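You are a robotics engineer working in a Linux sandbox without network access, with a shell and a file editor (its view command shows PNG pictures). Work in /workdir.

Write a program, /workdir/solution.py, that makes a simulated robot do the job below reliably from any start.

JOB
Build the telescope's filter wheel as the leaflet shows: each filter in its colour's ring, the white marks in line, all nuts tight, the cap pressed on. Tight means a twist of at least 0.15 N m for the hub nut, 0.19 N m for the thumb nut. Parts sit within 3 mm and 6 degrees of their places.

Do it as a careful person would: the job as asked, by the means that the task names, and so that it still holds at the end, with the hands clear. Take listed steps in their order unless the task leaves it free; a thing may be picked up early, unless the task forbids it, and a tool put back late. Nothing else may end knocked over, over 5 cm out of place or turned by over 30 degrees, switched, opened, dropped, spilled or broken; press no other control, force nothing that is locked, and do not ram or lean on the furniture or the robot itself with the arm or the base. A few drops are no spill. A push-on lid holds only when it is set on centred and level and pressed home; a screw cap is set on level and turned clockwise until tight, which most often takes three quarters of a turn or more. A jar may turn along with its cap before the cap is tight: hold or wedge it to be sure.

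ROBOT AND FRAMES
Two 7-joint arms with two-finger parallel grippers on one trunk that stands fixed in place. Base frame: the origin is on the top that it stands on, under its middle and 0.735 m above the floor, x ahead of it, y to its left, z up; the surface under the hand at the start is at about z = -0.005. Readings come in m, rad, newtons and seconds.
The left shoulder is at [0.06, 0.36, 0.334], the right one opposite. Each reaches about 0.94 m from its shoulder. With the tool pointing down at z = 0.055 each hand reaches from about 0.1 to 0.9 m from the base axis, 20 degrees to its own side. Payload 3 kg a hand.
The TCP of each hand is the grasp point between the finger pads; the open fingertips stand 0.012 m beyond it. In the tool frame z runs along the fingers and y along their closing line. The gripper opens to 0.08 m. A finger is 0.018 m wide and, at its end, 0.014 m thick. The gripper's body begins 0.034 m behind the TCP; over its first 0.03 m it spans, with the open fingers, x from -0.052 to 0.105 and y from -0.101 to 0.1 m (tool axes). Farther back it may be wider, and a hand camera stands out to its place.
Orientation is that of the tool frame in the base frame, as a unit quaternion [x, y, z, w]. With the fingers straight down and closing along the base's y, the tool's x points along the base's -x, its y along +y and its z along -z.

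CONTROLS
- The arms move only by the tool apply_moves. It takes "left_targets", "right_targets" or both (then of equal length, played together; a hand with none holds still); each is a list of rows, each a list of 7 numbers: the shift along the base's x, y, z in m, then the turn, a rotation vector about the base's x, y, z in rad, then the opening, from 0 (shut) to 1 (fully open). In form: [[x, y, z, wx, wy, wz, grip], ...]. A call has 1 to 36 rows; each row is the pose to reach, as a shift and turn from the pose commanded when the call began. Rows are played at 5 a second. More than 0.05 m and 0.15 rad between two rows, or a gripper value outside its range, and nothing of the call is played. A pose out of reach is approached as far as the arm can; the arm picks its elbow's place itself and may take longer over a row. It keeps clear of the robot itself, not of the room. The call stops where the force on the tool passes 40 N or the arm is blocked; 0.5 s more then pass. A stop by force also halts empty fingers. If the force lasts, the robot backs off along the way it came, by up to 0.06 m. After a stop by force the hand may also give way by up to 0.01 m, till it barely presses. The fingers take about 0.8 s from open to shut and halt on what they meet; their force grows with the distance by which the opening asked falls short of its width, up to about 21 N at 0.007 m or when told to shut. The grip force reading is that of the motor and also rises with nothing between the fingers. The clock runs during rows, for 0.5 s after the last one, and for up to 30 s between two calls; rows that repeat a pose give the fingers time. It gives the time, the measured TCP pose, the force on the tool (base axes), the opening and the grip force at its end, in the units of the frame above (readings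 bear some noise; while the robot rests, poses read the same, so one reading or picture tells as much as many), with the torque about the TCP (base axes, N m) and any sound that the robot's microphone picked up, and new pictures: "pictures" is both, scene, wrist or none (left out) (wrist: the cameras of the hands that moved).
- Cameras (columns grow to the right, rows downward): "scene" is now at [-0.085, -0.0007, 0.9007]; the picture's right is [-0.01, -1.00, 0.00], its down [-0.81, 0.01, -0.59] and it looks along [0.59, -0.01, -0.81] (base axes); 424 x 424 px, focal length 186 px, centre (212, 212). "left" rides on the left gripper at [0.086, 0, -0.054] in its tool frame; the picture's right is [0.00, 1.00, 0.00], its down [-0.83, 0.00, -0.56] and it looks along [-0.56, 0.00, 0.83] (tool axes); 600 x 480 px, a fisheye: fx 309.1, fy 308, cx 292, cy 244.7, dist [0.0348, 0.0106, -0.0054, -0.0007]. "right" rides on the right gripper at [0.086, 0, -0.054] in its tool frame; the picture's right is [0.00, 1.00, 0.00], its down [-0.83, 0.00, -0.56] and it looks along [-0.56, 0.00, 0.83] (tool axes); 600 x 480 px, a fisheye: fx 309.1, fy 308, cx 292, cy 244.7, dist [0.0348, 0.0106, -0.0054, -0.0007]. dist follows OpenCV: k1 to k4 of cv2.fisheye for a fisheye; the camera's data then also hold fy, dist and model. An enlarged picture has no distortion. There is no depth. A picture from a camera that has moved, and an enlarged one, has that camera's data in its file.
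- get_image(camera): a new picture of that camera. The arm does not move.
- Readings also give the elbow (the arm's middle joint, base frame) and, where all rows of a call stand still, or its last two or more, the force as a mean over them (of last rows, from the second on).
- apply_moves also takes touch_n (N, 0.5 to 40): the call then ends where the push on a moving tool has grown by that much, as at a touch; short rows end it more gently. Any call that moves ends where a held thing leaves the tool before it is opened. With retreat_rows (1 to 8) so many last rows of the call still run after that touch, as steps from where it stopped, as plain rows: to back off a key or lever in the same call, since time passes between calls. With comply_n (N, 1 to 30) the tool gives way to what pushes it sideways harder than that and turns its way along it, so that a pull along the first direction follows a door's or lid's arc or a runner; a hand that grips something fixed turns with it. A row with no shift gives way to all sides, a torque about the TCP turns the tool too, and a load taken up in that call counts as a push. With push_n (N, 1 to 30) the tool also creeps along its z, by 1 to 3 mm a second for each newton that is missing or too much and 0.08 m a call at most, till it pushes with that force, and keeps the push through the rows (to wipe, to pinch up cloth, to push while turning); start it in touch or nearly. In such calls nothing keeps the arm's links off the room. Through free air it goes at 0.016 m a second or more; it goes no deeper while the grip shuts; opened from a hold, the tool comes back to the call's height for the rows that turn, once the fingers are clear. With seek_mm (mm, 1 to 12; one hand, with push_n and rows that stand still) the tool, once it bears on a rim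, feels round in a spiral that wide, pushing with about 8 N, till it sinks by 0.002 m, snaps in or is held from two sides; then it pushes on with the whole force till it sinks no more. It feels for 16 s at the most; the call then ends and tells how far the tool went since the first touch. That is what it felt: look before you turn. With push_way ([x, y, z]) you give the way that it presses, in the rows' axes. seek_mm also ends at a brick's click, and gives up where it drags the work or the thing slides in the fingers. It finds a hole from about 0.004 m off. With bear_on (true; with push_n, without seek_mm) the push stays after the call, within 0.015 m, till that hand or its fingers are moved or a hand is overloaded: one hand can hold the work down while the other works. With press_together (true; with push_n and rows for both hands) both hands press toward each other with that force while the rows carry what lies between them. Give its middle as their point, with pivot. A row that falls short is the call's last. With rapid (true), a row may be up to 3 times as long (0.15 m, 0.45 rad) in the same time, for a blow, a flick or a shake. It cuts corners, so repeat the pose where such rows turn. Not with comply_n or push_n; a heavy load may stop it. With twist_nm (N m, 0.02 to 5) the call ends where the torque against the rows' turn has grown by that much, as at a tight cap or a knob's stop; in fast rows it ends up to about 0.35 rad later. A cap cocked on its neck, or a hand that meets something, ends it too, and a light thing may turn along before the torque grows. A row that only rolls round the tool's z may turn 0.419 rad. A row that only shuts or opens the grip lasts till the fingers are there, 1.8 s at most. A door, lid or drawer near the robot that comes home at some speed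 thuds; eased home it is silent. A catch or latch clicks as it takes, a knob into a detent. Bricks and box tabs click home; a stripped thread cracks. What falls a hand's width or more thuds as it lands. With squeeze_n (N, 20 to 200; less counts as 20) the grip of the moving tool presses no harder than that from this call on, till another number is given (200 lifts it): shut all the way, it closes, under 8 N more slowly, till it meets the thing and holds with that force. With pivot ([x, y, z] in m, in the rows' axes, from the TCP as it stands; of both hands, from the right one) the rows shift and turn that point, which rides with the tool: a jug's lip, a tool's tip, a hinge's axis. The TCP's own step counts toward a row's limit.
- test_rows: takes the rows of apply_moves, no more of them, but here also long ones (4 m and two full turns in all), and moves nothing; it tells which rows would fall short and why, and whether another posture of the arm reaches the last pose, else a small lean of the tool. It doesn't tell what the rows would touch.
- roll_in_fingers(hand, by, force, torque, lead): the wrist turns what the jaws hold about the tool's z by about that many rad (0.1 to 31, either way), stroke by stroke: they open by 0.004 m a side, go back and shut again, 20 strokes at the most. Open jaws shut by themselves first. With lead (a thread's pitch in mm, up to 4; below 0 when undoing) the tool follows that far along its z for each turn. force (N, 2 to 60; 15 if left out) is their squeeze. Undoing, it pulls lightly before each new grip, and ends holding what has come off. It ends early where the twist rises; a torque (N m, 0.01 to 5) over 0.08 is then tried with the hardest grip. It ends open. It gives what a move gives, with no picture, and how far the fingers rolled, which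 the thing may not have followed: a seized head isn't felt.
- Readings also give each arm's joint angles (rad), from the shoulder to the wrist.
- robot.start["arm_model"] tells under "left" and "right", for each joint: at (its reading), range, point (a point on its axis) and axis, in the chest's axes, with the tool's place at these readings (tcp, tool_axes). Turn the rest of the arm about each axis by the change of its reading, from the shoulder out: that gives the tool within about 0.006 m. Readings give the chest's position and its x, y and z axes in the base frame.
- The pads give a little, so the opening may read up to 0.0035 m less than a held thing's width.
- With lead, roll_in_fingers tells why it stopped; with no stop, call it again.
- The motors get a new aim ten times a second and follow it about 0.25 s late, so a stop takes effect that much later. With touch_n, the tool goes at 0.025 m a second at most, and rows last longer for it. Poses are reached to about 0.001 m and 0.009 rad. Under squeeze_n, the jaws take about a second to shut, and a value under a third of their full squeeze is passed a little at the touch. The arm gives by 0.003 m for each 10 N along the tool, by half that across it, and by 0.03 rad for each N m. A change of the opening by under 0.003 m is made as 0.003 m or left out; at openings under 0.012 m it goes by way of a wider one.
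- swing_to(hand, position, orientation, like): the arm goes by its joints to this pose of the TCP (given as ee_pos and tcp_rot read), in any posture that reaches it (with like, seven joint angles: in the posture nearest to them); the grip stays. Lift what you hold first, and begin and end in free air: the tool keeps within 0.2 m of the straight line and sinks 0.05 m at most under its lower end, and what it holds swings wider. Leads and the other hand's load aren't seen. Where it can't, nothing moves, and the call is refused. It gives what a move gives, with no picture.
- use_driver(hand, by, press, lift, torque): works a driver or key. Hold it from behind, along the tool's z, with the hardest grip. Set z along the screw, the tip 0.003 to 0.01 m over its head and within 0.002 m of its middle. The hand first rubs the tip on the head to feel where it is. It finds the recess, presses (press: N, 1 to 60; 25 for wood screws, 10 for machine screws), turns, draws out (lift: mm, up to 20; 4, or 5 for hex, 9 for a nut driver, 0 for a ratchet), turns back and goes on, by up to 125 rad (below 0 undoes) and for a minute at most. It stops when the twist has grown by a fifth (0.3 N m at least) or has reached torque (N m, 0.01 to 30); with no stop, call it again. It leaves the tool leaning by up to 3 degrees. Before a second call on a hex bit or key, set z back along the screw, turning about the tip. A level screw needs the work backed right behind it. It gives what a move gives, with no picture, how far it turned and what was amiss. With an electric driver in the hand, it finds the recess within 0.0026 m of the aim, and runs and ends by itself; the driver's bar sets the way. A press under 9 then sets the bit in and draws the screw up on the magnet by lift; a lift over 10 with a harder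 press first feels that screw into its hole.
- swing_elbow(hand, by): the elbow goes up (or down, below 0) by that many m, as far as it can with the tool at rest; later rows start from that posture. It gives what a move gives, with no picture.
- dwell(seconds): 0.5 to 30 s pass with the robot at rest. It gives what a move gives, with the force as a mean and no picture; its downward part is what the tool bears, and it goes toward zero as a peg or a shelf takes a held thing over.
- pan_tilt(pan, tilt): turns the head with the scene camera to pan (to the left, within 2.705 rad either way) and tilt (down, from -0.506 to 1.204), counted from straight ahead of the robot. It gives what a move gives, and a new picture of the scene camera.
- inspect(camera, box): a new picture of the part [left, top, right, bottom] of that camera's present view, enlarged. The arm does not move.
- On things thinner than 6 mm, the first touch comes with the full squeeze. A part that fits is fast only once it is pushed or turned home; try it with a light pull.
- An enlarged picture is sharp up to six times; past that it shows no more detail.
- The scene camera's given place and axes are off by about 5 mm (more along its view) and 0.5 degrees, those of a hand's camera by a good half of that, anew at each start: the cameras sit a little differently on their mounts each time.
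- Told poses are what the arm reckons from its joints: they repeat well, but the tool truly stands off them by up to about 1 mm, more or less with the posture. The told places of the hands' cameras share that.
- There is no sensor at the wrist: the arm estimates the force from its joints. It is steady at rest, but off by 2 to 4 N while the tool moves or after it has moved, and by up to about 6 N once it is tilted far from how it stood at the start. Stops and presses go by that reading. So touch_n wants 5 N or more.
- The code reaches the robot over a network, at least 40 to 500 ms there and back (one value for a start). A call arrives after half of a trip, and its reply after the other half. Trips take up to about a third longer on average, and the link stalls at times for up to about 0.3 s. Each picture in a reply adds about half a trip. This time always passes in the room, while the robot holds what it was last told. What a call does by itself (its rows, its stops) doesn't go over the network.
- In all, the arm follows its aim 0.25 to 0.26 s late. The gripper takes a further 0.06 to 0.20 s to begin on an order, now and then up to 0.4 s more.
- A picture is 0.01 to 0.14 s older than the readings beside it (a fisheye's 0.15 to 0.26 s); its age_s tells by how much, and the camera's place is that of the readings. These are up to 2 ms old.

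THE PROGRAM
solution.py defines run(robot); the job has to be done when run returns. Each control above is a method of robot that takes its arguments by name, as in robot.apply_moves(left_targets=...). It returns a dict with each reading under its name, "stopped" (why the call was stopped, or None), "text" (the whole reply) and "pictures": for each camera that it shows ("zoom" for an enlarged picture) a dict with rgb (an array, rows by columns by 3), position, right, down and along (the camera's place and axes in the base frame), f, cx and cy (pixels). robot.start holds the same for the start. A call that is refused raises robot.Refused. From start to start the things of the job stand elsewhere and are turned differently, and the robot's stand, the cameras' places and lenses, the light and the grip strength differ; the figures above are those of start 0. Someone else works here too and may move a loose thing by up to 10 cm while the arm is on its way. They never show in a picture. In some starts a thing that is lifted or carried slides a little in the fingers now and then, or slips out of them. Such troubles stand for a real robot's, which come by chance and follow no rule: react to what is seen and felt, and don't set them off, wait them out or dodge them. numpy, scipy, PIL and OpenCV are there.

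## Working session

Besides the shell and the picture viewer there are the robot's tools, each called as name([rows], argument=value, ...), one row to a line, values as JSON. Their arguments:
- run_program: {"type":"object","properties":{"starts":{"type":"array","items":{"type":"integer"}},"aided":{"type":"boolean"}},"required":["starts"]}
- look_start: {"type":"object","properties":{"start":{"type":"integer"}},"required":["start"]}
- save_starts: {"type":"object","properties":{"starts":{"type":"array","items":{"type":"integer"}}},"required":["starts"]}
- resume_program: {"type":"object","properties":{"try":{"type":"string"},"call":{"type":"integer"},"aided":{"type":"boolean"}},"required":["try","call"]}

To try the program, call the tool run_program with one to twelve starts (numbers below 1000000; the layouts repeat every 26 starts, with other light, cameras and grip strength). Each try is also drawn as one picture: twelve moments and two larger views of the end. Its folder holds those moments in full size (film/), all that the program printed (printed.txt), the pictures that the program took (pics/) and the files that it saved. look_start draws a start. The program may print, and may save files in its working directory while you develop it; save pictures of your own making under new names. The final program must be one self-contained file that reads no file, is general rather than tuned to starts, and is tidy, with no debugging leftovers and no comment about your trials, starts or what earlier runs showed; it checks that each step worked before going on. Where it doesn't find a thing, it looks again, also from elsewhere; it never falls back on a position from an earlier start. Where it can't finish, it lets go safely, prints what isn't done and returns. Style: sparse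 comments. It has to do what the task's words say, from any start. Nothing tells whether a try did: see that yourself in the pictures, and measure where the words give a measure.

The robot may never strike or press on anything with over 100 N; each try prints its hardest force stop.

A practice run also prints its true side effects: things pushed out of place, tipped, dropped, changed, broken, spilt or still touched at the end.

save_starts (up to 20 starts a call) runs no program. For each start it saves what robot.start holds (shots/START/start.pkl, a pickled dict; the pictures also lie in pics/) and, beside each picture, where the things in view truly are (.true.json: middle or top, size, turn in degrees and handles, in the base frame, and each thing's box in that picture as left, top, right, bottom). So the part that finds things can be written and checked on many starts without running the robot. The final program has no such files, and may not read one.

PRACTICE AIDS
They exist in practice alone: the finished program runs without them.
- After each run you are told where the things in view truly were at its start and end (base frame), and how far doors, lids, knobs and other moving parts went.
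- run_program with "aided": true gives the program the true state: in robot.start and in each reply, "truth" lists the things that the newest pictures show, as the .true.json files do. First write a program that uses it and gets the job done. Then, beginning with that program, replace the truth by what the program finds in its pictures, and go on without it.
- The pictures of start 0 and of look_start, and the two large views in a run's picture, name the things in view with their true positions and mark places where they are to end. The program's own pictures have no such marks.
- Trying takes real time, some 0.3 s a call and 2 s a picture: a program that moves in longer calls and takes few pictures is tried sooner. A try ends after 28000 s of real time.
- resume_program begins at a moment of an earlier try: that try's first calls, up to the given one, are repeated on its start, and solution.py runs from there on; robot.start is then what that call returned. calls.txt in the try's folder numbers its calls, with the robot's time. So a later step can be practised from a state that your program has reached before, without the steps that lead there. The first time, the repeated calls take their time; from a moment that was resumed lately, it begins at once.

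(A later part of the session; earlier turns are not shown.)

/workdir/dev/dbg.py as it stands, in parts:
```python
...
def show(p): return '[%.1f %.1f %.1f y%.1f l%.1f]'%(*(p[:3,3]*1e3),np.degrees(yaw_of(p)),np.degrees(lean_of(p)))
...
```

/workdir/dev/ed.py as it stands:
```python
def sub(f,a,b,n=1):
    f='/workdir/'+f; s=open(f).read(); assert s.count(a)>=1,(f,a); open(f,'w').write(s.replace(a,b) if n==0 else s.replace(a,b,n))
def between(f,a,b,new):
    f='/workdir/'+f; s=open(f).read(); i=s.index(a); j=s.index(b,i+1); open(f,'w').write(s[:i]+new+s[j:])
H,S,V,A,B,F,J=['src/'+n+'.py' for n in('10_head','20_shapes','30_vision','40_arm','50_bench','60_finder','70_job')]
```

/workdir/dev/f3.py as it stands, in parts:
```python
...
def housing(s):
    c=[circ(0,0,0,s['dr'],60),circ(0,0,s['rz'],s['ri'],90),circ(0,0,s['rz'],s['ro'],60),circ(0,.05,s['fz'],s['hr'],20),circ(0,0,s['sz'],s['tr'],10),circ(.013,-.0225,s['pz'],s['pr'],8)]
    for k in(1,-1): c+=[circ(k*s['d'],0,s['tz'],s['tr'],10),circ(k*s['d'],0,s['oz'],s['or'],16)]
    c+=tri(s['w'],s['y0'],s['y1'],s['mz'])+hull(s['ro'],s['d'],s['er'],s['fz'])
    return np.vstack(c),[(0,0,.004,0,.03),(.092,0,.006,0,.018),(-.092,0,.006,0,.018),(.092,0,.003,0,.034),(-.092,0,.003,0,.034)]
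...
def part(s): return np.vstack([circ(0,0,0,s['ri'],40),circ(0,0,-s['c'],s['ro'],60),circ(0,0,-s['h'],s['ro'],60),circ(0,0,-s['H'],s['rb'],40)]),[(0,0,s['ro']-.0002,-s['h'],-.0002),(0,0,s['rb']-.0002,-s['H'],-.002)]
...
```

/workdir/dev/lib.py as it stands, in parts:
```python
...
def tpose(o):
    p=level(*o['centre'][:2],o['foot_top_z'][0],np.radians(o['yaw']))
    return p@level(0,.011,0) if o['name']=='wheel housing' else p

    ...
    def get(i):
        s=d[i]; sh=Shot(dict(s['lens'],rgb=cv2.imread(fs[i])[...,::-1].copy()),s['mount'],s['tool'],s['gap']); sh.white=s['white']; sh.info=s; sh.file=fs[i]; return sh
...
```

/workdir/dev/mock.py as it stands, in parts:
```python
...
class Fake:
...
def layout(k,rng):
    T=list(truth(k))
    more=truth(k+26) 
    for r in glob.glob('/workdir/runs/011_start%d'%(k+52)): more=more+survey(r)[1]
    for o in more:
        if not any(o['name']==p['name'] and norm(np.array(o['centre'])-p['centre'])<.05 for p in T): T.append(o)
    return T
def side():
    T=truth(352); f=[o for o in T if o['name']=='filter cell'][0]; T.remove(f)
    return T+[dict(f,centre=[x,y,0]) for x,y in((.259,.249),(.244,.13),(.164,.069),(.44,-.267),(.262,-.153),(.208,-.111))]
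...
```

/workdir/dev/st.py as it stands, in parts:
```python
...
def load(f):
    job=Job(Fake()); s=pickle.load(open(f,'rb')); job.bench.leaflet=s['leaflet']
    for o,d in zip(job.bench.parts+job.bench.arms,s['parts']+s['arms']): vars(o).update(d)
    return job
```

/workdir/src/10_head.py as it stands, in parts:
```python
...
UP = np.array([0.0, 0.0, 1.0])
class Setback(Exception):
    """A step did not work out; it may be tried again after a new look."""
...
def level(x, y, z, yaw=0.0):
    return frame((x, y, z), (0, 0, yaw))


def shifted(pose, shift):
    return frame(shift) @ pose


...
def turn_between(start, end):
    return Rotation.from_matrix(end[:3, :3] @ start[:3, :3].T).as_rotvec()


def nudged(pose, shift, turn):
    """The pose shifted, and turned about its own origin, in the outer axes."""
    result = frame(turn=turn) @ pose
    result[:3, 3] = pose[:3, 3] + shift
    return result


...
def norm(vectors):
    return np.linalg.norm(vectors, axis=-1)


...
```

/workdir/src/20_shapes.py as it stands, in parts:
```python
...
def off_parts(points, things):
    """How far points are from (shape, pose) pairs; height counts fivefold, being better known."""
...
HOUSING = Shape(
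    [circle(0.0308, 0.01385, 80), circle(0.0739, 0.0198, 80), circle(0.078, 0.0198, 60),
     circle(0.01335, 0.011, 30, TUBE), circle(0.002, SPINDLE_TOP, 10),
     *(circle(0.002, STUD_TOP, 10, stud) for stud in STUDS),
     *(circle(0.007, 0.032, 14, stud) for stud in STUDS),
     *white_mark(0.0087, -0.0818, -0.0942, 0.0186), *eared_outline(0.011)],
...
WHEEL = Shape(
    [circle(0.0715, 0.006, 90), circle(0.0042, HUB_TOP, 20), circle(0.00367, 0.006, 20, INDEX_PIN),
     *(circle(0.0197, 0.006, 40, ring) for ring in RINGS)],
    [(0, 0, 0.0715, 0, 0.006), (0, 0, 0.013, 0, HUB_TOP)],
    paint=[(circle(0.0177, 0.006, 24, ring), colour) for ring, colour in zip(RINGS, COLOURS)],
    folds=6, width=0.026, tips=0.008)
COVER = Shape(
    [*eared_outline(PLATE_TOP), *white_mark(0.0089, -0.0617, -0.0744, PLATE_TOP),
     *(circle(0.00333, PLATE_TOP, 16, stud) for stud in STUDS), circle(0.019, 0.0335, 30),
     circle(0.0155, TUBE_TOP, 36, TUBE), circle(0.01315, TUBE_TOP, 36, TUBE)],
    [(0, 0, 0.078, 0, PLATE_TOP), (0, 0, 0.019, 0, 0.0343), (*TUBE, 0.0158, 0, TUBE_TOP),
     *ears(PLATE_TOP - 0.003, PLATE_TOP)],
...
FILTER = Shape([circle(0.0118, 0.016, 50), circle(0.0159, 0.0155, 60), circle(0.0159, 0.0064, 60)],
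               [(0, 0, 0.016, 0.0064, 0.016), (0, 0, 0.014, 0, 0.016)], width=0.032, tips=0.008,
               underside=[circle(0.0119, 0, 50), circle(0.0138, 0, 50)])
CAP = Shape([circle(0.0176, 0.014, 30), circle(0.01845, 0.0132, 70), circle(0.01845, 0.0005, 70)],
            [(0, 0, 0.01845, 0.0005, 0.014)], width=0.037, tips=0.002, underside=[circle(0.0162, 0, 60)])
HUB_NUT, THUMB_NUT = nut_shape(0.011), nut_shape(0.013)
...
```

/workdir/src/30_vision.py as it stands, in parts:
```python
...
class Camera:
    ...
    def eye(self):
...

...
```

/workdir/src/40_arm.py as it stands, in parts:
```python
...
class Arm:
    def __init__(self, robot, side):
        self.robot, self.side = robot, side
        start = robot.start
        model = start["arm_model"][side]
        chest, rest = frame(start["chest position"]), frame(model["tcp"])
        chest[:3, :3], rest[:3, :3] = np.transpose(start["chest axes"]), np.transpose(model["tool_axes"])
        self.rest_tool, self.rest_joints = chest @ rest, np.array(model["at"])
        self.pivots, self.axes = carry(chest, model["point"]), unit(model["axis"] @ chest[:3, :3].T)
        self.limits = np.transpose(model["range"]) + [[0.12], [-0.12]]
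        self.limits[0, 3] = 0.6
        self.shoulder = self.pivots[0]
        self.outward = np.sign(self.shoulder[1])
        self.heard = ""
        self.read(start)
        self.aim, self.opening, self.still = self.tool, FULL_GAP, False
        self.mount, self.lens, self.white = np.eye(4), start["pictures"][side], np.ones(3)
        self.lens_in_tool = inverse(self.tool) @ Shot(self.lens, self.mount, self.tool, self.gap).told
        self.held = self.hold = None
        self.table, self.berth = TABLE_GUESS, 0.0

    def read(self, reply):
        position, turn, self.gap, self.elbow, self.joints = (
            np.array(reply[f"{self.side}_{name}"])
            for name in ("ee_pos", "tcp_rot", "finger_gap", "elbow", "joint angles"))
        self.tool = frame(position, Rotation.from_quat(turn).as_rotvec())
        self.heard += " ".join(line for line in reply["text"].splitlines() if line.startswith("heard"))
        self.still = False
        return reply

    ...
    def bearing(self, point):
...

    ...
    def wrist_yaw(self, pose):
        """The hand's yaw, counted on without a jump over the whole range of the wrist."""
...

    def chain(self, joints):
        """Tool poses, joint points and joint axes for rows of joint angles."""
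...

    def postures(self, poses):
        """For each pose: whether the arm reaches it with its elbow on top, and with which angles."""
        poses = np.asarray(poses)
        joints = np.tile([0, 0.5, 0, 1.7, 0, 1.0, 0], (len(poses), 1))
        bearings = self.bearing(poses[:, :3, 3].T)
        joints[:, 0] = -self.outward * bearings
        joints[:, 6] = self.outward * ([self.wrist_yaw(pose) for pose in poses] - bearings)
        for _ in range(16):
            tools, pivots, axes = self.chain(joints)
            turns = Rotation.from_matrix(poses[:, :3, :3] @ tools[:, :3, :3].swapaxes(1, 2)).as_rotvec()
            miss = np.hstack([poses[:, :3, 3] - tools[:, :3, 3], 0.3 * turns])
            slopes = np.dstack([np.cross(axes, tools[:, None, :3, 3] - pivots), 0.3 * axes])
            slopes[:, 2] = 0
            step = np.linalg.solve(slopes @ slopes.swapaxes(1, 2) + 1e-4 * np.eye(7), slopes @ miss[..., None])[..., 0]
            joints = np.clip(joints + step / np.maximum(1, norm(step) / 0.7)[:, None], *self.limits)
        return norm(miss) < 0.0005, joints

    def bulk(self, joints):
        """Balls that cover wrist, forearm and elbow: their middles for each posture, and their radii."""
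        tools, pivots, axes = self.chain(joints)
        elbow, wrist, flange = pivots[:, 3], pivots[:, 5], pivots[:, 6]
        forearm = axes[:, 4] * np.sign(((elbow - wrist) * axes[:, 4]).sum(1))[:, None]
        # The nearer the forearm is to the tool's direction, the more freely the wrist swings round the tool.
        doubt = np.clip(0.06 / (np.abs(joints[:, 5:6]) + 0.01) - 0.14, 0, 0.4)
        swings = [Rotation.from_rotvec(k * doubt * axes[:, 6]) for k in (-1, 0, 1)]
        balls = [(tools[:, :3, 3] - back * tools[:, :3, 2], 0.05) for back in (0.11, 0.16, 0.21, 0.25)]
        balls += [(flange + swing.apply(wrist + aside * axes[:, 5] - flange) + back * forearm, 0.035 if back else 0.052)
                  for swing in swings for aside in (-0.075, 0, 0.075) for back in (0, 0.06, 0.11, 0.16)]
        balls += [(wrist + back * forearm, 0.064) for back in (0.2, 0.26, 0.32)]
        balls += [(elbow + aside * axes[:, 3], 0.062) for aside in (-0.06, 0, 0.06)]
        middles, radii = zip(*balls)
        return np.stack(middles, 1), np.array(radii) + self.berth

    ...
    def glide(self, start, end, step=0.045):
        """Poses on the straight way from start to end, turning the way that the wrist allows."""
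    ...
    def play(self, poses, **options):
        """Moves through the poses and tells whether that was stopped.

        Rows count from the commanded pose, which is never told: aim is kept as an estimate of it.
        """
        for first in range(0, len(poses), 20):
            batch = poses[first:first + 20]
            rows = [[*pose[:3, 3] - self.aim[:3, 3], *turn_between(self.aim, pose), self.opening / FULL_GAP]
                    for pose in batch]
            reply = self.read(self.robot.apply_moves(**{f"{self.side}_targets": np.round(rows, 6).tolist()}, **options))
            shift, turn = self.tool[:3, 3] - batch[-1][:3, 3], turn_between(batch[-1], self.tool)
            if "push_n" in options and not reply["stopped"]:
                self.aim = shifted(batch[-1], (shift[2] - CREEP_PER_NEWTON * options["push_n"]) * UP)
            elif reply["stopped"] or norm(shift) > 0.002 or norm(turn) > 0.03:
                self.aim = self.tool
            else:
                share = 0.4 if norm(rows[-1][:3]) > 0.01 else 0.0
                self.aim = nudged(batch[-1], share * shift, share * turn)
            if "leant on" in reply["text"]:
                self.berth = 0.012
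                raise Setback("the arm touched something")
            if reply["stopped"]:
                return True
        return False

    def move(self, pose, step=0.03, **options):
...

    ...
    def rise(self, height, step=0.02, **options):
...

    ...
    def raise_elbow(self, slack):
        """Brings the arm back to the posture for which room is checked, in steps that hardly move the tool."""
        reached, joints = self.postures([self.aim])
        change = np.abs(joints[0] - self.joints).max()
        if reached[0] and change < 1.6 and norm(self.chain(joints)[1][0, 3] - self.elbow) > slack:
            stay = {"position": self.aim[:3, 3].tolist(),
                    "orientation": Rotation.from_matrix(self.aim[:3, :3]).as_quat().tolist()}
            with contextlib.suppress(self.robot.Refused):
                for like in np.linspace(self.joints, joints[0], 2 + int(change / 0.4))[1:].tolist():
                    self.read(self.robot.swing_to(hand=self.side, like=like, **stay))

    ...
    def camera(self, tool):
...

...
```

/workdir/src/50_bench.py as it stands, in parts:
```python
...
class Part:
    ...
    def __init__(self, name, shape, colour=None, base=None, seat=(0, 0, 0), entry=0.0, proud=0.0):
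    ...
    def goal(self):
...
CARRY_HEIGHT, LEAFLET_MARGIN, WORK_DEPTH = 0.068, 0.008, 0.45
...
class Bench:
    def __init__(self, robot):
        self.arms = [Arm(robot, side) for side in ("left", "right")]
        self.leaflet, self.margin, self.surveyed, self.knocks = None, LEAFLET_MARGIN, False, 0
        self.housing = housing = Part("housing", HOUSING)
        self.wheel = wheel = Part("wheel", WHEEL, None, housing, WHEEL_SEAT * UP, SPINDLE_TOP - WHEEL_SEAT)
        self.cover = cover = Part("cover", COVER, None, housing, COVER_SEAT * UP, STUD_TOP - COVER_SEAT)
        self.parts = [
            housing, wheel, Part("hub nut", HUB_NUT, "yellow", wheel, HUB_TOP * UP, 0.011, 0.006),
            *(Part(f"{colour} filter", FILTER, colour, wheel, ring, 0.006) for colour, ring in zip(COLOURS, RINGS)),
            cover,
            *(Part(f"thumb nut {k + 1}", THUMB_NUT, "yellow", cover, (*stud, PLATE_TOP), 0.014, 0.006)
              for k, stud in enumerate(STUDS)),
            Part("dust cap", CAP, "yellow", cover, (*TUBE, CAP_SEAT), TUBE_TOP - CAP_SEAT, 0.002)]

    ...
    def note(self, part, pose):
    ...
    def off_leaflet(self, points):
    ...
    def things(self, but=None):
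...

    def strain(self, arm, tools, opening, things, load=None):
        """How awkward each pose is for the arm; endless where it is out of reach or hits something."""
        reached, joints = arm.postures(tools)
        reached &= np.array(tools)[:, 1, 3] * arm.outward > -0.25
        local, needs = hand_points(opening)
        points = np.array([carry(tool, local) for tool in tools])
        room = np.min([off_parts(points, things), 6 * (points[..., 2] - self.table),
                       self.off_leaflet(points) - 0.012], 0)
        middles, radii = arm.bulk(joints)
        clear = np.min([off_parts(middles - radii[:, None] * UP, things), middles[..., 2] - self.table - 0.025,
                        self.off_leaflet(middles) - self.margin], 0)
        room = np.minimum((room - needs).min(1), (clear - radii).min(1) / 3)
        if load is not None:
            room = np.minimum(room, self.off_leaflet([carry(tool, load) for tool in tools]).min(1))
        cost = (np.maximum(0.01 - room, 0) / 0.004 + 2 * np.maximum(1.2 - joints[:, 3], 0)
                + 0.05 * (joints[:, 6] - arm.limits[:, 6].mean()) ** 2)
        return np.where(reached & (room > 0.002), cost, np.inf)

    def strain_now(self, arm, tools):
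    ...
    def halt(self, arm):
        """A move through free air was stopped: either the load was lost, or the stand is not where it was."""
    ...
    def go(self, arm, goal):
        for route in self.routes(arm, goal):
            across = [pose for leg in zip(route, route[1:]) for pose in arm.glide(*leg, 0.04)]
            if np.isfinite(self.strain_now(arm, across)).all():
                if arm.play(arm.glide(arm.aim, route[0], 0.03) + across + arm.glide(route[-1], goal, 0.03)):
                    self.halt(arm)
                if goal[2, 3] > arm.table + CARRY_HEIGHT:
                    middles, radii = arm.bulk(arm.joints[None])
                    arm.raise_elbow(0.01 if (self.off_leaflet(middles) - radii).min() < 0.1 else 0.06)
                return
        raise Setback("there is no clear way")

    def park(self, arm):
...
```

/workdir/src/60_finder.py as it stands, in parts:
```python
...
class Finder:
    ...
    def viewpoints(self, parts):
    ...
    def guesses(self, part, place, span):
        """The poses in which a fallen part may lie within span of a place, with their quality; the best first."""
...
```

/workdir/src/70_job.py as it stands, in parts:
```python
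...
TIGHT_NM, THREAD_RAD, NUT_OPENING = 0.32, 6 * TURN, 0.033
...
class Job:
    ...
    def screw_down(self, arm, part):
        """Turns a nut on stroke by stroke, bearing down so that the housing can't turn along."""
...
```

```bash
cd /workdir/dev; cat > drift2.py <<'EOF'
from mock import *
import multiprocessing
job=Job(Fake()); b=job.bench
D=pickle.load(open('drift.pkl','rb'))
def track(arm,q,poses,lam=1e-4,its=2):
    q=q[None].copy(); out=[]
    for pose in poses:
        for _ in range(its):
            tools,pivots,axes=arm.chain(q)
            miss=np.r_[pose[:3,3]-tools[0,:3,3],turn_between(tools[0],pose)]
            S=np.hstack([np.cross(axes[0],tools[0,:3,3]-pivots[0]),axes[0]])
            q=q+np.linalg.solve(S@S.T+lam*np.eye(7),S@miss)
        out.append(q[0])
    return np.array(out)
def one(x):
    k,q0,q1,T0,T1,r,n=x; arm=b.arms[k]; Q=track(arm,q0,arm.glide(T0,T1,.04))
    m=arm.bulk(np.array([Q[-1],q1]))[0][:,np.r_[16:28,40:46]]
    lim=np.minimum(Q-arm.limits[0],arm.limits[1]-Q); lim[:,3]=1
    return norm(m[0]-m[1]).max(),lim.min(),lim.min(0).argmin(),Q[-1]
if __name__=='__main__':
    with multiprocessing.Pool(2) as p: R=p.map(one,D)
    e=np.array([r[0] for r in R]); l=np.array([r[1] for r in R])
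    print((l>-.05).sum(),np.percentile(e[l>-.05],[50,90,99,100])*1e3,(l<=-.05).sum(),np.percentile(e[l<=-.05],[10,50,90,100])*1e3)
    for i in np.argsort(-e)[:32]: print(D[i][5:],D[i][0],'%.0f lim %.2f j%d'%(e[i]*1e3,l[i],R[i][2]+1),D[i][1].round(2),D[i][2].round(2),R[i][3].round(2))
EOF
OMP_NUM_THREADS=1 python3 drift2.py
```

```text
2928 [ 0.9667  3.5427  9.2041 30.4108] 6 [242.4    285.1341 313.8813 314.7889]
('tart508', 76) 1 315 lim -1.11 j6 [ 0.49  0.43  0.01  2.16 -2.4   0.06 -0.7 ] [-0.14  0.75  0.81  1.82 -0.64  0.96 -2.62] [ 0.76  1.51 -1.14  0.42 -2.   -1.57 -0.07]
('tart325', 69) 1 313 lim -1.09 j6 [ 0.41  0.44  0.08  2.17 -2.41  0.09 -0.7 ] [-0.17  0.77  0.82  1.83 -0.65  0.96 -2.6 ] [ 0.77  1.5  -1.13  0.48 -2.   -1.54 -0.09]
('tart327', 49) 0 286 lim -0.98 j6 [-0.26  0.5  -0.02  2.05 -2.23  0.03 -0.86] [-0.6   0.71  0.48  1.67 -0.36  0.95 -2.8 ] [ 0.23  1.31 -0.89  0.96 -2.28 -1.42 -0.28]
('tart329', 73) 1 285 lim -0.99 j6 [ 0.57  0.48 -0.14  2.07 -2.43 -0.01 -0.61] [-0.2   0.82  0.83  1.73 -0.67  1.02 -2.62] [ 0.81  1.35 -0.97  0.79 -2.18 -1.44 -0.21]
('tart328', 44) 0 274 lim -1.00 j6 [ 0.48  0.46 -0.13  2.11 -2.52  0.01 -0.52] [ 0.08  0.72  0.55  1.73 -0.41  0.91 -2.6 ] [ 0.84  1.39 -0.97  0.69 -2.15 -1.46 -0.  ]
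('tart612', 488) 1 211 lim -0.20 j6 [ 0.24  1.28  0.25  1.   -0.73  0.34 -2.56] [ 1.    0.23 -0.44  2.51 -2.58  0.16 -0.26] [ 1.8   0.77 -1.2   2.8  -0.61 -0.66 -1.89]
('tart612', 510) 0 30 lim 1.00 j4 [0.52 0.07 0.3  2.24 0.01 1.08 0.11] [ 0.67  0.47  0.26  2.03 -0.19  0.67 -1.29] [ 0.47  0.51  0.46  2.02 -0.35  0.69 -1.18]
('tart612', 409) 0 27 lim 0.99 j6 [0.67 0.1  0.26 2.25 0.07 1.03 0.3 ] [ 0.92  0.44  0.26  2.21 -0.21  0.52 -0.75] [ 0.74  0.46  0.43  2.2  -0.36  0.54 -0.65]
('tart416', 285) 0 27 lim 0.31 j6 [ 1.07  0.93 -0.66  1.84  0.37 -0.18 -2.72] [ 1.68  1.18 -1.13  2.22  0.91  0.19 -2.47] [ 1.64  1.1  -1.11  2.24  0.7   0.14 -2.33]
('tart612', 177) 0 23 lim 0.72 j2 [0.74 0.08 0.07 2.29 0.03 0.97 0.12] [ 0.81  0.88  0.03  1.39 -0.03  0.88 -0.72] [ 0.7   0.89  0.16  1.39 -0.17  0.88 -0.66]
('tart326', 266) 1 21 lim 0.64 j6 [ 0.78  0.29 -0.24  2.77 -0.77  0.12 -0.77] [ 0.67  0.76  0.11  1.64 -0.33  0.7  -1.78] [ 0.57  0.77  0.23  1.64 -0.45  0.72 -1.71]
('tart342', 191) 1 21 lim 1.00 j4 [ 0.73 -0.32  0.01  2.92  0.01  0.55  0.73] [ 0.66 -0.21 -0.02  2.8  -0.01  0.55 -0.91] [ 0.93 -0.21 -0.31  2.8  -0.13  0.55 -0.83]
('tart324', 525) 0 21 lim 0.73 j6 [-0.13  0.37 -0.02  2.52  0.04  0.24 -2.64] [ 0.48  0.57 -0.27  1.85  0.21  0.76 -0.32] [ 0.6   0.59 -0.4   1.84  0.31  0.77 -0.38]
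('tart402', 443) 0 18 lim 0.72 j6 [ 0.    0.39  0.04  2.52 -0.07  0.23 -2.33] [ 0.55  0.67 -0.21  1.69  0.18  0.8  -0.21] [ 0.64  0.69 -0.31  1.68  0.27  0.82 -0.27]
('tart402', 357) 1 17 lim 0.62 j6 [ 0.18  0.36 -0.05  2.67  0.13  0.12 -0.78] [ 0.78  0.64 -0.19  1.86  0.19  0.67  0.7 ] [ 0.87  0.66 -0.29  1.85  0.28  0.68  0.64]
('tart508', 435) 0 17 lim 0.81 j6 [-0.21  0.46 -0.11  2.34  0.13  0.35 -1.98] [ 0.61  0.39 -0.11  2.12  0.08  0.63  0.04] [ 0.74  0.4  -0.24  2.12  0.17  0.64 -0.01]
('tart612', 459) 0 16 lim 0.83 j2 [ 0.4   0.82  0.29  1.5  -0.28  0.86 -1.73] [ 0.54  0.42  0.18  1.78 -0.1   1.18 -0.06] [ 0.68  0.41  0.02  1.78 -0.04  1.18 -0.11]
('tart342', 405) 1 16 lim 0.67 j6 [ 0.    0.38 -0.11  2.58  0.24  0.2  -0.85] [ 0.77  0.68 -0.09  1.74  0.1   0.72  0.5 ] [ 0.85  0.69 -0.18  1.74  0.19  0.73  0.44]
('tart323', 421) 1 16 lim 0.59 j6 [ 0.    0.34 -0.11  2.69  0.32  0.12 -0.95] [ 0.73  0.46 -0.    2.15  0.01  0.54 -0.13] [ 0.84  0.46 -0.11  2.15  0.1   0.54 -0.19]
('tart323', 340) 1 15 lim 0.63 j6 [ 0.11  0.34 -0.03  2.68  0.11  0.13 -0.82] [ 0.66  0.51 -0.1   2.07  0.1   0.57  0.41] [ 0.75  0.52 -0.19  2.07  0.19  0.58  0.35]
('tart454', 475) 0 14 lim 0.80 j6 [-0.24  0.43  0.15  2.41 -0.19  0.31 -1.97] [ 0.24  0.55 -0.02  1.86  0.01  0.74 -0.21] [ 0.33  0.55 -0.11  1.85  0.08  0.74 -0.26]
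('tart323', 271) 1 14 lim 0.64 j6 [ 0.06  0.38 -0.03  2.6   0.05  0.16 -0.81] [ 0.55  0.39  0.11  2.29 -0.1   0.48 -0.12] [ 0.66  0.39  0.01  2.29 -0.02  0.47 -0.18]
('tart326', 180) 0 13 lim 0.94 j2 [ 0.88  0.68 -0.55  2.05  0.63  0.58  0.2 ] [ 0.29  0.58  0.02  2.08 -0.    0.48 -2.04] [ 0.36  0.58 -0.05  2.07  0.07  0.49 -2.09]
('tart342', 106) 1 13 lim 0.79 j6 [ 0.24  0.47  0.08  2.37 -0.11  0.3  -2.39] [ 0.66  0.71 -0.31  1.65  0.27  0.83 -0.19] [ 0.72  0.72 -0.38  1.65  0.33  0.84 -0.23]
('tart325', 322) 1 12 lim 0.71 j6 [-0.2   0.45  0.01  2.44  0.    0.25 -0.72] [ 0.46  0.46  0.14  2.17 -0.11  0.52  0.17] [ 0.54  0.46  0.07  2.17 -0.04  0.51  0.12]
('tart342', 579) 0 12 lim 0.62 j2 [ 0.82  1.   -0.45  1.35  0.49  0.9   0.38] [ 0.43  0.94  0.08  1.37 -0.08  0.84 -2.  ] [ 0.48  0.94  0.01  1.37 -0.02  0.84 -2.04]
('tart326', 184) 0 12 lim 0.94 j6 [ 0.83  0.66 -0.49  2.05  0.56  0.57  0.24] [ 0.23  0.58  0.07  2.07 -0.08  0.49 -1.99] [ 0.3   0.58  0.01  2.07 -0.01  0.49 -2.04]
('tart325', 534) 0 11 lim 0.96 j2 [ 0.98  0.66 -0.43  2.01  0.49  0.58  0.29] [ 0.4   0.6   0.13  2.03 -0.15  0.52 -1.94] [ 0.46  0.6   0.07  2.03 -0.08  0.52 -1.99]
('tart325', 397) 1 11 lim 0.66 j6 [ 0.09  0.36  0.05  2.65 -0.18  0.14 -0.74] [ 0.4   0.65  0.13  1.82 -0.13  0.69 -0.18] [ 0.46  0.65  0.07  1.81 -0.08  0.69 -0.22]
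('tart454', 130) 1 11 lim 0.84 j2 [ 0.4  -0.01 -0.61  2.04 -0.08  1.46 -0.18] [ 0.89  0.77 -0.13  1.54  0.12  0.84 -0.38] [ 0.84  0.77 -0.06  1.54  0.06  0.84 -0.34]
('tart612', 368) 1 11 lim 0.70 j6 [ 1.    0.42  0.25  2.53 -0.48  0.22 -0.41] [ 0.27  0.61  0.37  1.95 -0.37  0.64 -1.86] [ 0.21  0.63  0.43  1.94 -0.43  0.65 -1.82]
('tart416', 564) 0 10 lim 0.88 j2 [ 0.76  0.73 -0.42  1.86  0.46  0.65  0.32] [ 0.22  0.68  0.13  1.87 -0.15  0.6  -1.94] [ 0.27  0.68  0.08  1.87 -0.09  0.6  -1.98]
```

```bash
cd /workdir/dev; cat > mock2.py <<'EOF'
from mock import *
import mock,collections
SHIFTS={0:[(.05,.05)],5:[(0,-.05)],7:[(-.05,.05),(-.1,0)],12:[(-.1,-.1),(-.1,0)],14:[(-.05,.05)],15:[(-.206,.086)],16:[(-.05,-.05)]}
def track(arm,q,poses):
    q=q[None].copy(); out=[]
    for pose in poses:
        for _ in range(2):
            tools,pivots,axes=arm.chain(q)
            miss=np.r_[pose[:3,3]-tools[0,:3,3],turn_between(tools[0],pose)]
            S=np.hstack([np.cross(axes[0],tools[0,:3,3]-pivots[0]),axes[0]])
            q=q+np.linalg.solve(S@S.T+1e-4*np.eye(7),S@miss)
        out.append(q[0])
    return np.array(out)
def stack():
    f=sys._getframe(2); n=[]
    while f and len(n)<2:
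        if f.f_code.co_name not in('go','travel','move','rise','<lambda>','t','s','follow','<genexpr>','<listcomp>'): n.append(f.f_code.co_name)
        f=f.f_back
    return '<'.join(n)
def dry2(seed):
    rng=np.random.default_rng(seed); k=seed%27; job=Job(Fake()); b=job.bench; F=job.finder; out=[]; C=collections.Counter()
    names={HOUSING:'wheel housing',WHEEL:'filter wheel',COVER:'wheel cover',FILTER:'filter cell',CAP:'dust cap',HUB_NUT:'hub nut',THUMB_NUT:'thumb nut'}
    if 20<=k<26:
        s=pickle.load(open(min(glob.glob('/workdir/runs/024_start%d/state_*'%k),key=lambda f:int(f.split('_')[-1][:-4])),'rb')); b.leaflet=s['leaflet']
        for o,d in zip(b.parts,s['parts']): vars(o).update(d); o.felt=True; o.pose[2,3]=s['parts'][3]['pose'][2,3]
    else:
        T=side() if k==26 else layout(k,rng); L=[o for o in T if o['name']=='leaflet']
        if L: b.leaflet=tpose(L[0])@level(0,-.0965,0,-np.pi/2)
        else: b.leaflet=pickle.load(open([f for f in glob.glob('/workdir/runs/03[578]_*/state_*') if int(f.split('start')[1].split('/')[0])%26==k][0],'rb'))['leaflet']
        for p in list(b.parts):
            c=[o for o in T if o['name']==names[p.shape]]
            if c: T.remove(c[0]); p.pose=tpose(c[0]); p.known=True; p.felt=True
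            else: b.parts.remove(p)
    opts=SHIFTS.get(k,[])+[(0,0)]*(k!=15); sh=np.array(opts[rng.integers(len(opts))]); dz=rng.uniform(-.011,0)-b.housing.pose[2,3]
    for p in b.parts: p.pose=shifted(p.pose,np.r_[sh+rng.normal(0,.0015,2),dz])
    b.leaflet=nudged(b.leaflet,np.r_[sh+rng.normal(0,.002,2),dz+rng.normal(.002,.001)],rng.normal(0,.005)*UP)
    real=np.r_[0:4,16:28,40:46]
    def audit(self,Q,what):
        m,r=self.bulk(Q); c=(b.off_leaflet(m)-r)[:,real].min(1); z=(m[...,2]-r)[:,real].min()-self.table
        if c.min()<.01 or z<.04: out.append('NEAR(%s%s %.0f z%.0f q3 %.1f)'%(what,stack(),c.min()*1e3,z*1e3,Q[c.argmin(),2]))
    def setq(self,q): self.joints=q; self.elbow=self.chain(q[None])[1][0,3]
    def play(self,poses,**o):
        Q=track(self,self.joints,poses); C['rows']+=len(poses); C['calls']+=1
        lim=np.minimum(Q-self.limits[0],self.limits[1]-Q); lim[:,3]=1
        if lim.min()<-.1:
            n=np.argmax(lim.min(1)<-.1); out.append('LIMIT(%s j%d)'%(stack(),lim[n].argmin()+1)); Q=np.vstack([Q[:n],self.postures(poses[-1:])[1]])
        audit(self,Q,''); setq(self,Q[-1]); self.aim=self.tool=poses[-1]; return False
    def swing_to(hand,like,**o):
        a=[a for a in b.arms if a.side==hand][0]; setq(a,np.array(like)); audit(a,a.joints[None],'swing '); C['swings']+=1
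    Fake.swing_to=staticmethod(swing_to); 
    for a in b.arms: a.read=lambda r:r
    def open_to(self,o): self.opening=o; self.gap=o if o else .03
    Arm.play=play; Arm.open_to=open_to; Arm.shoot=lambda s,*a:s.camera(s.tool); Arm.feel_down=lambda s,p:0*s.move(p)
    F.measure=F.review=F.discover_large=F.discover_small=lambda *a:None
    def ch(arm): arm.gap=arm.held.shape.width
    job.check_hold=b.check_grip=ch; job.sits=lambda *a:True; job.press_home=lambda a:None
    def screw(arm,part):
        p=arm.play; n=[0]
        def pl(poses,**o):
            p(poses); return 'twist_nm' in o
        arm.play=pl; part.turned=THREAD_RAD; Job.screw_down(job,arm,part); del arm.play
    job.screw_down=screw
    pn=job.pull_nearer
    def pull(part):
        try: pn(part)
        except Setback as e:
            if 'not where' not in str(e): raise
            b.note(part,shifted(part.pose,(-.064,.028,0)))
    job.pull_nearer=pull
    lib.match_fallen=lambda shots,*a:(C.update(['views%d'%len(shots)]),[])[1]
    lib.match=lambda shot,shape,pose,*a:(pose,1)
    def fit_(shots,shape,pose,*a,**kw): C['cal%d'%len(shots)]+=1; return [p for p in b.parts if p.shape is shape][0].pose,1
    lib.fit=fit_
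    for a in b.arms: a.table=b.housing.pose[2,3]; a.opening=a.gap=0.; a.rise(.33-a.aim[2,3])
    def attempt(f,*a):
        for i in range(3):
            try: return f(*a) or True
            except Setback as e:
                out.append('FAIL(%s %s)'%(f.__name__,e))
                if any(x.held for x in b.arms): return
    t0=time.time()
    for arm,view in list(F.viewpoints([]))[:4]:
        if np.isfinite(b.strain_now(arm,[view])[0]): attempt(b.travel,arm,view)
    for a in b.arms: attempt(F.calibrate,a)
    for arm,view in list(F.viewpoints([]))[:rng.integers(4,17)]:
        if np.isfinite(b.strain_now(arm,[view])[0]): attempt(b.travel,arm,view)
    for p in b.parts[1:]:
        if rng.random()<.3:
            place=p.pose[:3,3]+rng.random()*(p.goal-p.pose)[:3,3]*(1,1,0); 
            for a in b.arms: a.gap=0
            for j in range(2): C['exams']+=1; list(F.guesses(p,place+j*rng.normal(0,.04,3)*(1,1,0),.1))
        if not attempt(job.fit_part,p):
            out.append(p.name)
            for a in b.arms: a.held=None; a.rise(.06)
            p.pose,p.seated,p.done=p.goal,True,True
    for a in b.arms: attempt(b.park,a)
    if out: print(seed,k,'%.0fs'%(time.time()-t0),' '.join(out),flush=True)
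    C['cpu']=int(time.time()-t0)
    return C+collections.Counter(o.split('(')[0] for o in out)
if __name__=='__main__':
    import multiprocessing
    with multiprocessing.Pool(2) as pool: print(sorted(sum(pool.map(dry2,[int(a) for a in sys.argv[1:]],1),collections.Counter()).items()))
EOF
OMP_NUM_THREADS=1 timeout 570 python3 mock2.py $(seq 0 80) > m2.txt 2>&1; tail -1 m2.txt; grep -o -E "(NEAR|LIMIT|FAIL)\([^)]*\)" m2.txt | sed -E 's/ -?[0-9]+ z.*//' | sort | uniq -c | sort -rn | head -30; grep -o -E "NEAR\([^)]*\)" m2.txt | head -30
```

```text
[('LIMIT', 24), ('NEAR', 10), ('cal6', 1), ('cal7', 153), ('cal8', 8), ('calls', 17221), ('cpu', 461), ('exams', 608), ('rows', 172569), ('swings', 1408), ('views3', 608)]
     23 LIMIT(calibrate<attempt j6)
      8 NEAR(play<take
      2 NEAR(play<guesses
      1 LIMIT(guesses<dry2 j7)
NEAR(play<take 7 z110 q3 -0.4)
NEAR(play<take -13 z80 q3 -0.1)
NEAR(play<take -11 z84 q3 -0.2)
NEAR(play<take 8 z58 q3 -0.0)
NEAR(play<guesses 8 z142 q3 -1.0)
NEAR(play<guesses -42 z128 q3 -1.4)
NEAR(play<take 6 z58 q3 -0.0)
NEAR(play<take 10 z62 q3 -0.0)
NEAR(play<take 4 z58 q3 -0.0)
NEAR(play<take 8 z62 q3 -0.0)
```

```bash
cd /workdir/dev; grep NEAR m2.txt | cut -c1-250
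```

```text
14 14 5s LIMIT(calibrate<attempt j6) NEAR(play<take 7 z110 q3 -0.4) NEAR(play<take -13 z80 q3 -0.1) NEAR(play<take -11 z84 q3 -0.2)
19 19 9s LIMIT(calibrate<attempt j6) NEAR(play<take 8 z58 q3 -0.0)
23 23 8s NEAR(play<guesses 8 z142 q3 -1.0) NEAR(play<guesses -42 z128 q3 -1.4)
46 19 9s LIMIT(calibrate<attempt j6) NEAR(play<take 6 z58 q3 -0.0) NEAR(play<take 10 z62 q3 -0.0)
73 19 9s LIMIT(calibrate<attempt j6) NEAR(play<take 4 z58 q3 -0.0) NEAR(play<take 8 z62 q3 -0.0)
[('LIMIT', 24), ('NEAR', 10), ('cal6', 1), ('cal7', 153), ('cal8', 8), ('calls', 17221), ('cpu', 461), ('exams', 608), ('rows', 172569), ('swings', 1408), ('views3', 608)]
```

```bash
cd /workdir/dev; python3 - <<'EOF'
from ed import *
sub('dev/mock2.py',"c.min()*1e3,z*1e3,Q[c.argmin(),2]))","c.min()*1e3,z*1e3,Q[c.argmin(),2])+('\\n %s row %d/%d from %s %s at %s end %s ideal %s margin %.3f\\n'%(self.side,c.argmin(),len(c),show(self.aim),self.joints.round(2),Q[c.argmin()].round(2),Q[-1].round(2),self.postures(self.chain(Q[-1:])[0])[1].round(2),b.margin) if len(sys.argv)<6 else ''))")
EOF
OMP_NUM_THREADS=1 python3 mock2.py 14 23 73
```

```text
14 14 5s LIMIT(calibrate<attempt j6) NEAR(play<take 7 z110 q3 -0.4)
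 right row 3/4 from [293.98 -108.32 87.97] yaw -91.00 lean 180.00 [ 1.6   0.02 -0.77  2.9   0.05  0.24 -0.76] at [ 1.38  0.24 -0.38  2.82  0.73  0.13 -1.26] end [ 1.38  0.24 -0.38  2.82  0.73  0.13 -1.26] ideal [[ 0.82  0.2   0.    2.86  0.    0.07 -0.73]] margin 0.008
 NEAR(play<take -13 z80 q3 -0.1)
 right row 5/6 from [293.98 -108.32 42.97] yaw -91.00 lean 180.00 [ 1.38  0.24 -0.38  2.82  0.73  0.13 -1.26] at [ 1.17  0.36 -0.13  2.75  0.95  0.06 -1.46] end [ 1.17  0.36 -0.13  2.75  0.95  0.06 -1.46] ideal [[ 0.82  0.33  0.    2.83 -0.   -0.02 -0.73]] margin 0.008
 NEAR(play<take -11 z84 q3 -0.2)
 right row 0/3 from [293.98 -108.32 12.97] yaw -91.00 lean 180.00 [ 1.17  0.36 -0.13  2.75  0.95  0.06 -1.46] at [ 1.2   0.35 -0.16  2.76  0.93  0.07 -1.44] end [ 1.26  0.32 -0.23  2.78  0.88  0.09 -1.39] ideal [[ 0.82  0.28  0.    2.84  0.    0.02 -0.73]] margin 0.008

23 23 8s NEAR(play<guesses 8 z142 q3 -1.0)
 left row 12/13 from [792.79 63.22 159.18] yaw -30.00 lean 154.22 [ 0.38  0.78  0.    1.52  0.15  0.4  -3.41] at [ 1.35  1.27 -1.04  1.46  0.24  0.55 -1.87] end [ 1.35  1.27 -1.04  1.46  0.24  0.55 -1.87] ideal [[ 0.62  0.88  0.    1.39 -1.15  0.84 -1.2 ]] margin 0.008
 NEAR(play<guesses -42 z128 q3 -1.4)
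 left row 17/46 from [720.90 15.02 126.84] yaw -0.00 lean 131.30 [ 1.21  0.99 -0.75  1.83  0.36 -0.12 -2.58] at [ 1.42  1.48 -1.36  1.45  0.63  1.61 -1.28] end [ 0.61  1.39 -1.1   0.96  1.95  1.58  1.21] ideal [[0.14 1.11 0.   0.98 0.96 1.14 1.25]] margin 0.008

73 19 9s LIMIT(calibrate<attempt j6) NEAR(play<take 4 z58 q3 -0.0)
 right row 5/6 from [867.59 -69.58 43.21] yaw 13.00 lean 144.48 [ 0.34  1.25 -0.01  1.05 -0.25  0.24 -2.81] at [ 0.34  1.34 -0.01  0.96 -0.24  0.23 -2.81] end [ 0.34  1.34 -0.01  0.96 -0.24  0.23 -2.81] ideal [[ 0.33  1.34  0.    0.96 -0.27  0.24 -2.79]] margin -0.004
 NEAR(play<take 8 z62 q3 -0.0)
 right row 0/3 from [867.59 -69.58 13.21] yaw 13.00 lean 144.48 [ 0.34  1.34 -0.01  0.96 -0.24  0.23 -2.81] at [ 0.34  1.32 -0.01  0.97 -0.24  0.23 -2.81] end [ 0.34  1.3  -0.01  1.   -0.24  0.23 -2.81] ideal [[ 0.33  1.3   0.    1.   -0.27  0.24 -2.79]] margin -0.004

[('LIMIT', 2), ('NEAR', 7), ('cal7', 6), ('calls', 660), ('cpu', 21), ('exams', 24), ('rows', 6792), ('swings', 82), ('views3', 24)]
```

```bash
cd /workdir/dev && cat > e4.py <<'EOF'
from ed import *
sub(A,'''    def __init__(self, robot, side):
        self.robot, self.side = robot, side
''','''    def __init__(self, robot, side, room_round):
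        self.robot, self.side, self.room_round = robot, side, room_round
''')
sub(A,'''        self.limits[0, 3] = 0.6
''','''        self.limits[0, 3], self.limits[:, 4] = 0.6, (-2.0, 2.0)
''')
sub(A,'''        position, turn, self.gap, self.elbow, self.joints = (
            np.array(reply[f"{self.side}_{name}"])
            for name in ("ee_pos", "tcp_rot", "finger_gap", "elbow", "joint angles"))
''','''        position, turn, self.gap, self.joints = (
            np.array(reply[f"{self.side}_{name}"]) for name in ("ee_pos", "tcp_rot", "finger_gap", "joint angles"))
''')
between(A,'    def postures','        tools, pivots, axes = self.chain(joints)\n        elbow','''    def toward(self, joints, poses, locked=()):
        """Joint angles that are one least step nearer to the poses, and by how much the given ones missed them."""
        tools, pivots, axes = self.chain(joints)
        turns = Rotation.from_matrix(poses[:, :3, :3] @ tools[:, :3, :3].swapaxes(1, 2)).as_rotvec()
        miss = np.hstack([poses[:, :3, 3] - tools[:, :3, 3], 0.3 * turns])
        slopes = np.dstack([np.cross(axes, tools[:, None, :3, 3] - pivots), 0.3 * axes])
        slopes[:, locked] = 0
        step = np.linalg.solve(slopes @ slopes.swapaxes(1, 2) + 1e-4 * np.eye(7), slopes @ miss[..., None])[..., 0]
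        return joints + step / np.maximum(1, norm(step) / 0.7)[:, None], norm(miss)

    def postures(self, poses):
        """For each pose: whether the arm reaches it with its elbow on top, and with which angles."""
        poses = np.asarray(poses)
        joints = np.tile([0, 0.5, 0, 1.7, 0, 1.0, 0], (len(poses), 1))
        bearings = self.bearing(poses[:, :3, 3].T)
        joints[:, 0] = -self.outward * bearings
        joints[:, 6] = self.outward * ([self.wrist_yaw(pose) for pose in poses] - bearings)
        for _ in range(16):
            joints, miss = self.toward(joints, poses, locked=2)
            joints = np.clip(joints, *self.limits)
        return miss < 0.0005, joints

    def can_follow(self, poses):
        """Whether the whole arm keeps clear along the poses: its joints move as little as they can, so it may sag."""
        track = [self.joints[None]]
        for pose in np.repeat(poses, 2, 0):
            track.append(self.toward(track[-1], pose[None])[0])
        joints = np.vstack(track)
        room = self.room_round(*self.bulk(joints, sure=True))
        excess = np.abs(joints - np.clip(joints, *self.limits))
        return room.min() > min(room[0] - 0.002, 0) and (excess < excess[0] + 0.1).all()

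    def bulk(self, joints, sure=False):
        """Balls that cover wrist, forearm and elbow: their middles for each posture, and their radii."""
''')
sub(A,"- 0.14, 0, 0.4)","- 0.14, 0, 0 if sure else 0.4)")
sub(A,'''        """
        for first in range(0, len(poses), 20):''','''        """
        if not self.can_follow(poses):
            self.berth = 0.012
            raise Setback("the arm has no room for its move")
        for first in range(0, len(poses), 20):''')
sub(A,"and norm(self.chain(joints)[1][0, 3] - self.elbow) > slack:","and abs(self.joints[2]) > slack:")
sub(B,'Arm(robot, side) for','Arm(robot, side, self.room_round) for')
sub(B,'''    def strain(self''','''    def room_round(self, middles, radii):
        """The least room round each row of balls."""
        room = np.min([off_parts(middles - radii[:, None] * UP, self.things()), middles[..., 2] - self.table - 0.025,
                       self.off_leaflet(middles) - self.margin], 0)
        return (room - radii).min(1)

    def strain(self''')
between(B,'        middles, radii = arm.bulk(joints)','        if load is not None','''        room = np.minimum((room - needs).min(1), self.room_round(*arm.bulk(joints)) / 3)
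''')
between(B,'            if np.isfinite(self.strain_now(arm, across)).all():','                return\n        raise Setback("there is no clear','''            way = arm.glide(arm.aim, route[0], 0.03) + across + arm.glide(route[-1], goal, 0.03)
            if np.isfinite(self.strain_now(arm, across)).all() and arm.can_follow(way):
                if arm.play(way):
                    self.halt(arm)
                if goal[2, 3] > arm.table + CARRY_HEIGHT:
                    middles, radii = arm.bulk(arm.joints[None])
                    arm.raise_elbow(0.05 if (self.off_leaflet(middles) - radii).min() < 0.1 else 0.3)
''')
EOF
python3 e4.py; OMP_NUM_THREADS=1 timeout 570 python3 mock2.py $(seq 0 80) > m2.txt 2>&1; tail -1 m2.txt; grep -E "NEAR|LIMIT|FAIL" m2.txt | cut -c1-260 | head -40
```

```text
[('FAIL', 30), ('LIMIT', 4), ('NEAR', 11), ('cal6', 1), ('cal7', 149), ('cal8', 2), ('calls', 17319), ('cpu', 572), ('exams', 608), ('rows', 174081), ('swings', 4070), ('views3', 608)]
2 2 8s FAIL(calibrate there is no clear way) FAIL(calibrate there is no clear way) FAIL(calibrate there is no clear way)
13 13 9s FAIL(calibrate there is no clear way) FAIL(calibrate there is no clear way) FAIL(calibrate there is no clear way)
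14 14 9s FAIL(calibrate there is no clear way) FAIL(calibrate there is no clear way) FAIL(calibrate there is no clear way)
19 19 11s NEAR(swing swing_to<raise_elbow 5 z125 q3 -0.5) NEAR(play<take 8 z58 q3 -0.0)
20 20 8s NEAR(swing swing_to<raise_elbow 8 z116 q3 -0.5)
23 23 9s NEAR(play<guesses 8 z142 q3 -1.0) NEAR(play<guesses 10 z153 q3 -1.4)
29 2 9s FAIL(calibrate there is no clear way) FAIL(calibrate there is no clear way) FAIL(calibrate there is no clear way)
40 13 9s FAIL(calibrate there is no clear way) FAIL(calibrate there is no clear way) FAIL(calibrate there is no clear way)
44 17 6s LIMIT(calibrate<attempt j5)
46 19 10s LIMIT(calibrate<attempt j5) NEAR(play<take 6 z58 q3 -0.0) NEAR(play<take 10 z62 q3 -0.0)
47 20 7s NEAR(swing swing_to<raise_elbow 7 z116 q3 -0.5)
52 25 11s FAIL(calibrate there is no clear way) FAIL(calibrate there is no clear way) FAIL(calibrate there is no clear way)
67 13 9s FAIL(calibrate there is no clear way) FAIL(calibrate there is no clear way) FAIL(calibrate there is no clear way)
68 14 10s FAIL(calibrate there is no clear way) FAIL(calibrate there is no clear way) FAIL(calibrate there is no clear way)
73 19 10s NEAR(swing swing_to<raise_elbow 5 z126 q3 -0.5) NEAR(play<take 4 z58 q3 -0.0) NEAR(play<take 8 z62 q3 -0.0)
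74 20 8s LIMIT(calibrate<attempt j6) LIMIT(calibrate<attempt j6)
76 22 9s FAIL(calibrate there is no clear way) FAIL(calibrate there is no clear way) FAIL(calibrate there is no clear way)
79 25 12s FAIL(calibrate there is no clear way) FAIL(calibrate there is no clear way) FAIL(calibrate there is no clear way)
[('FAIL', 30), ('LIMIT', 4), ('NEAR', 11), ('cal6', 1), ('cal7', 149), ('cal8', 2), ('calls', 17319), ('cpu', 572), ('exams', 608), ('rows', 174081), ('swings', 4070), ('views3', 608)]
```

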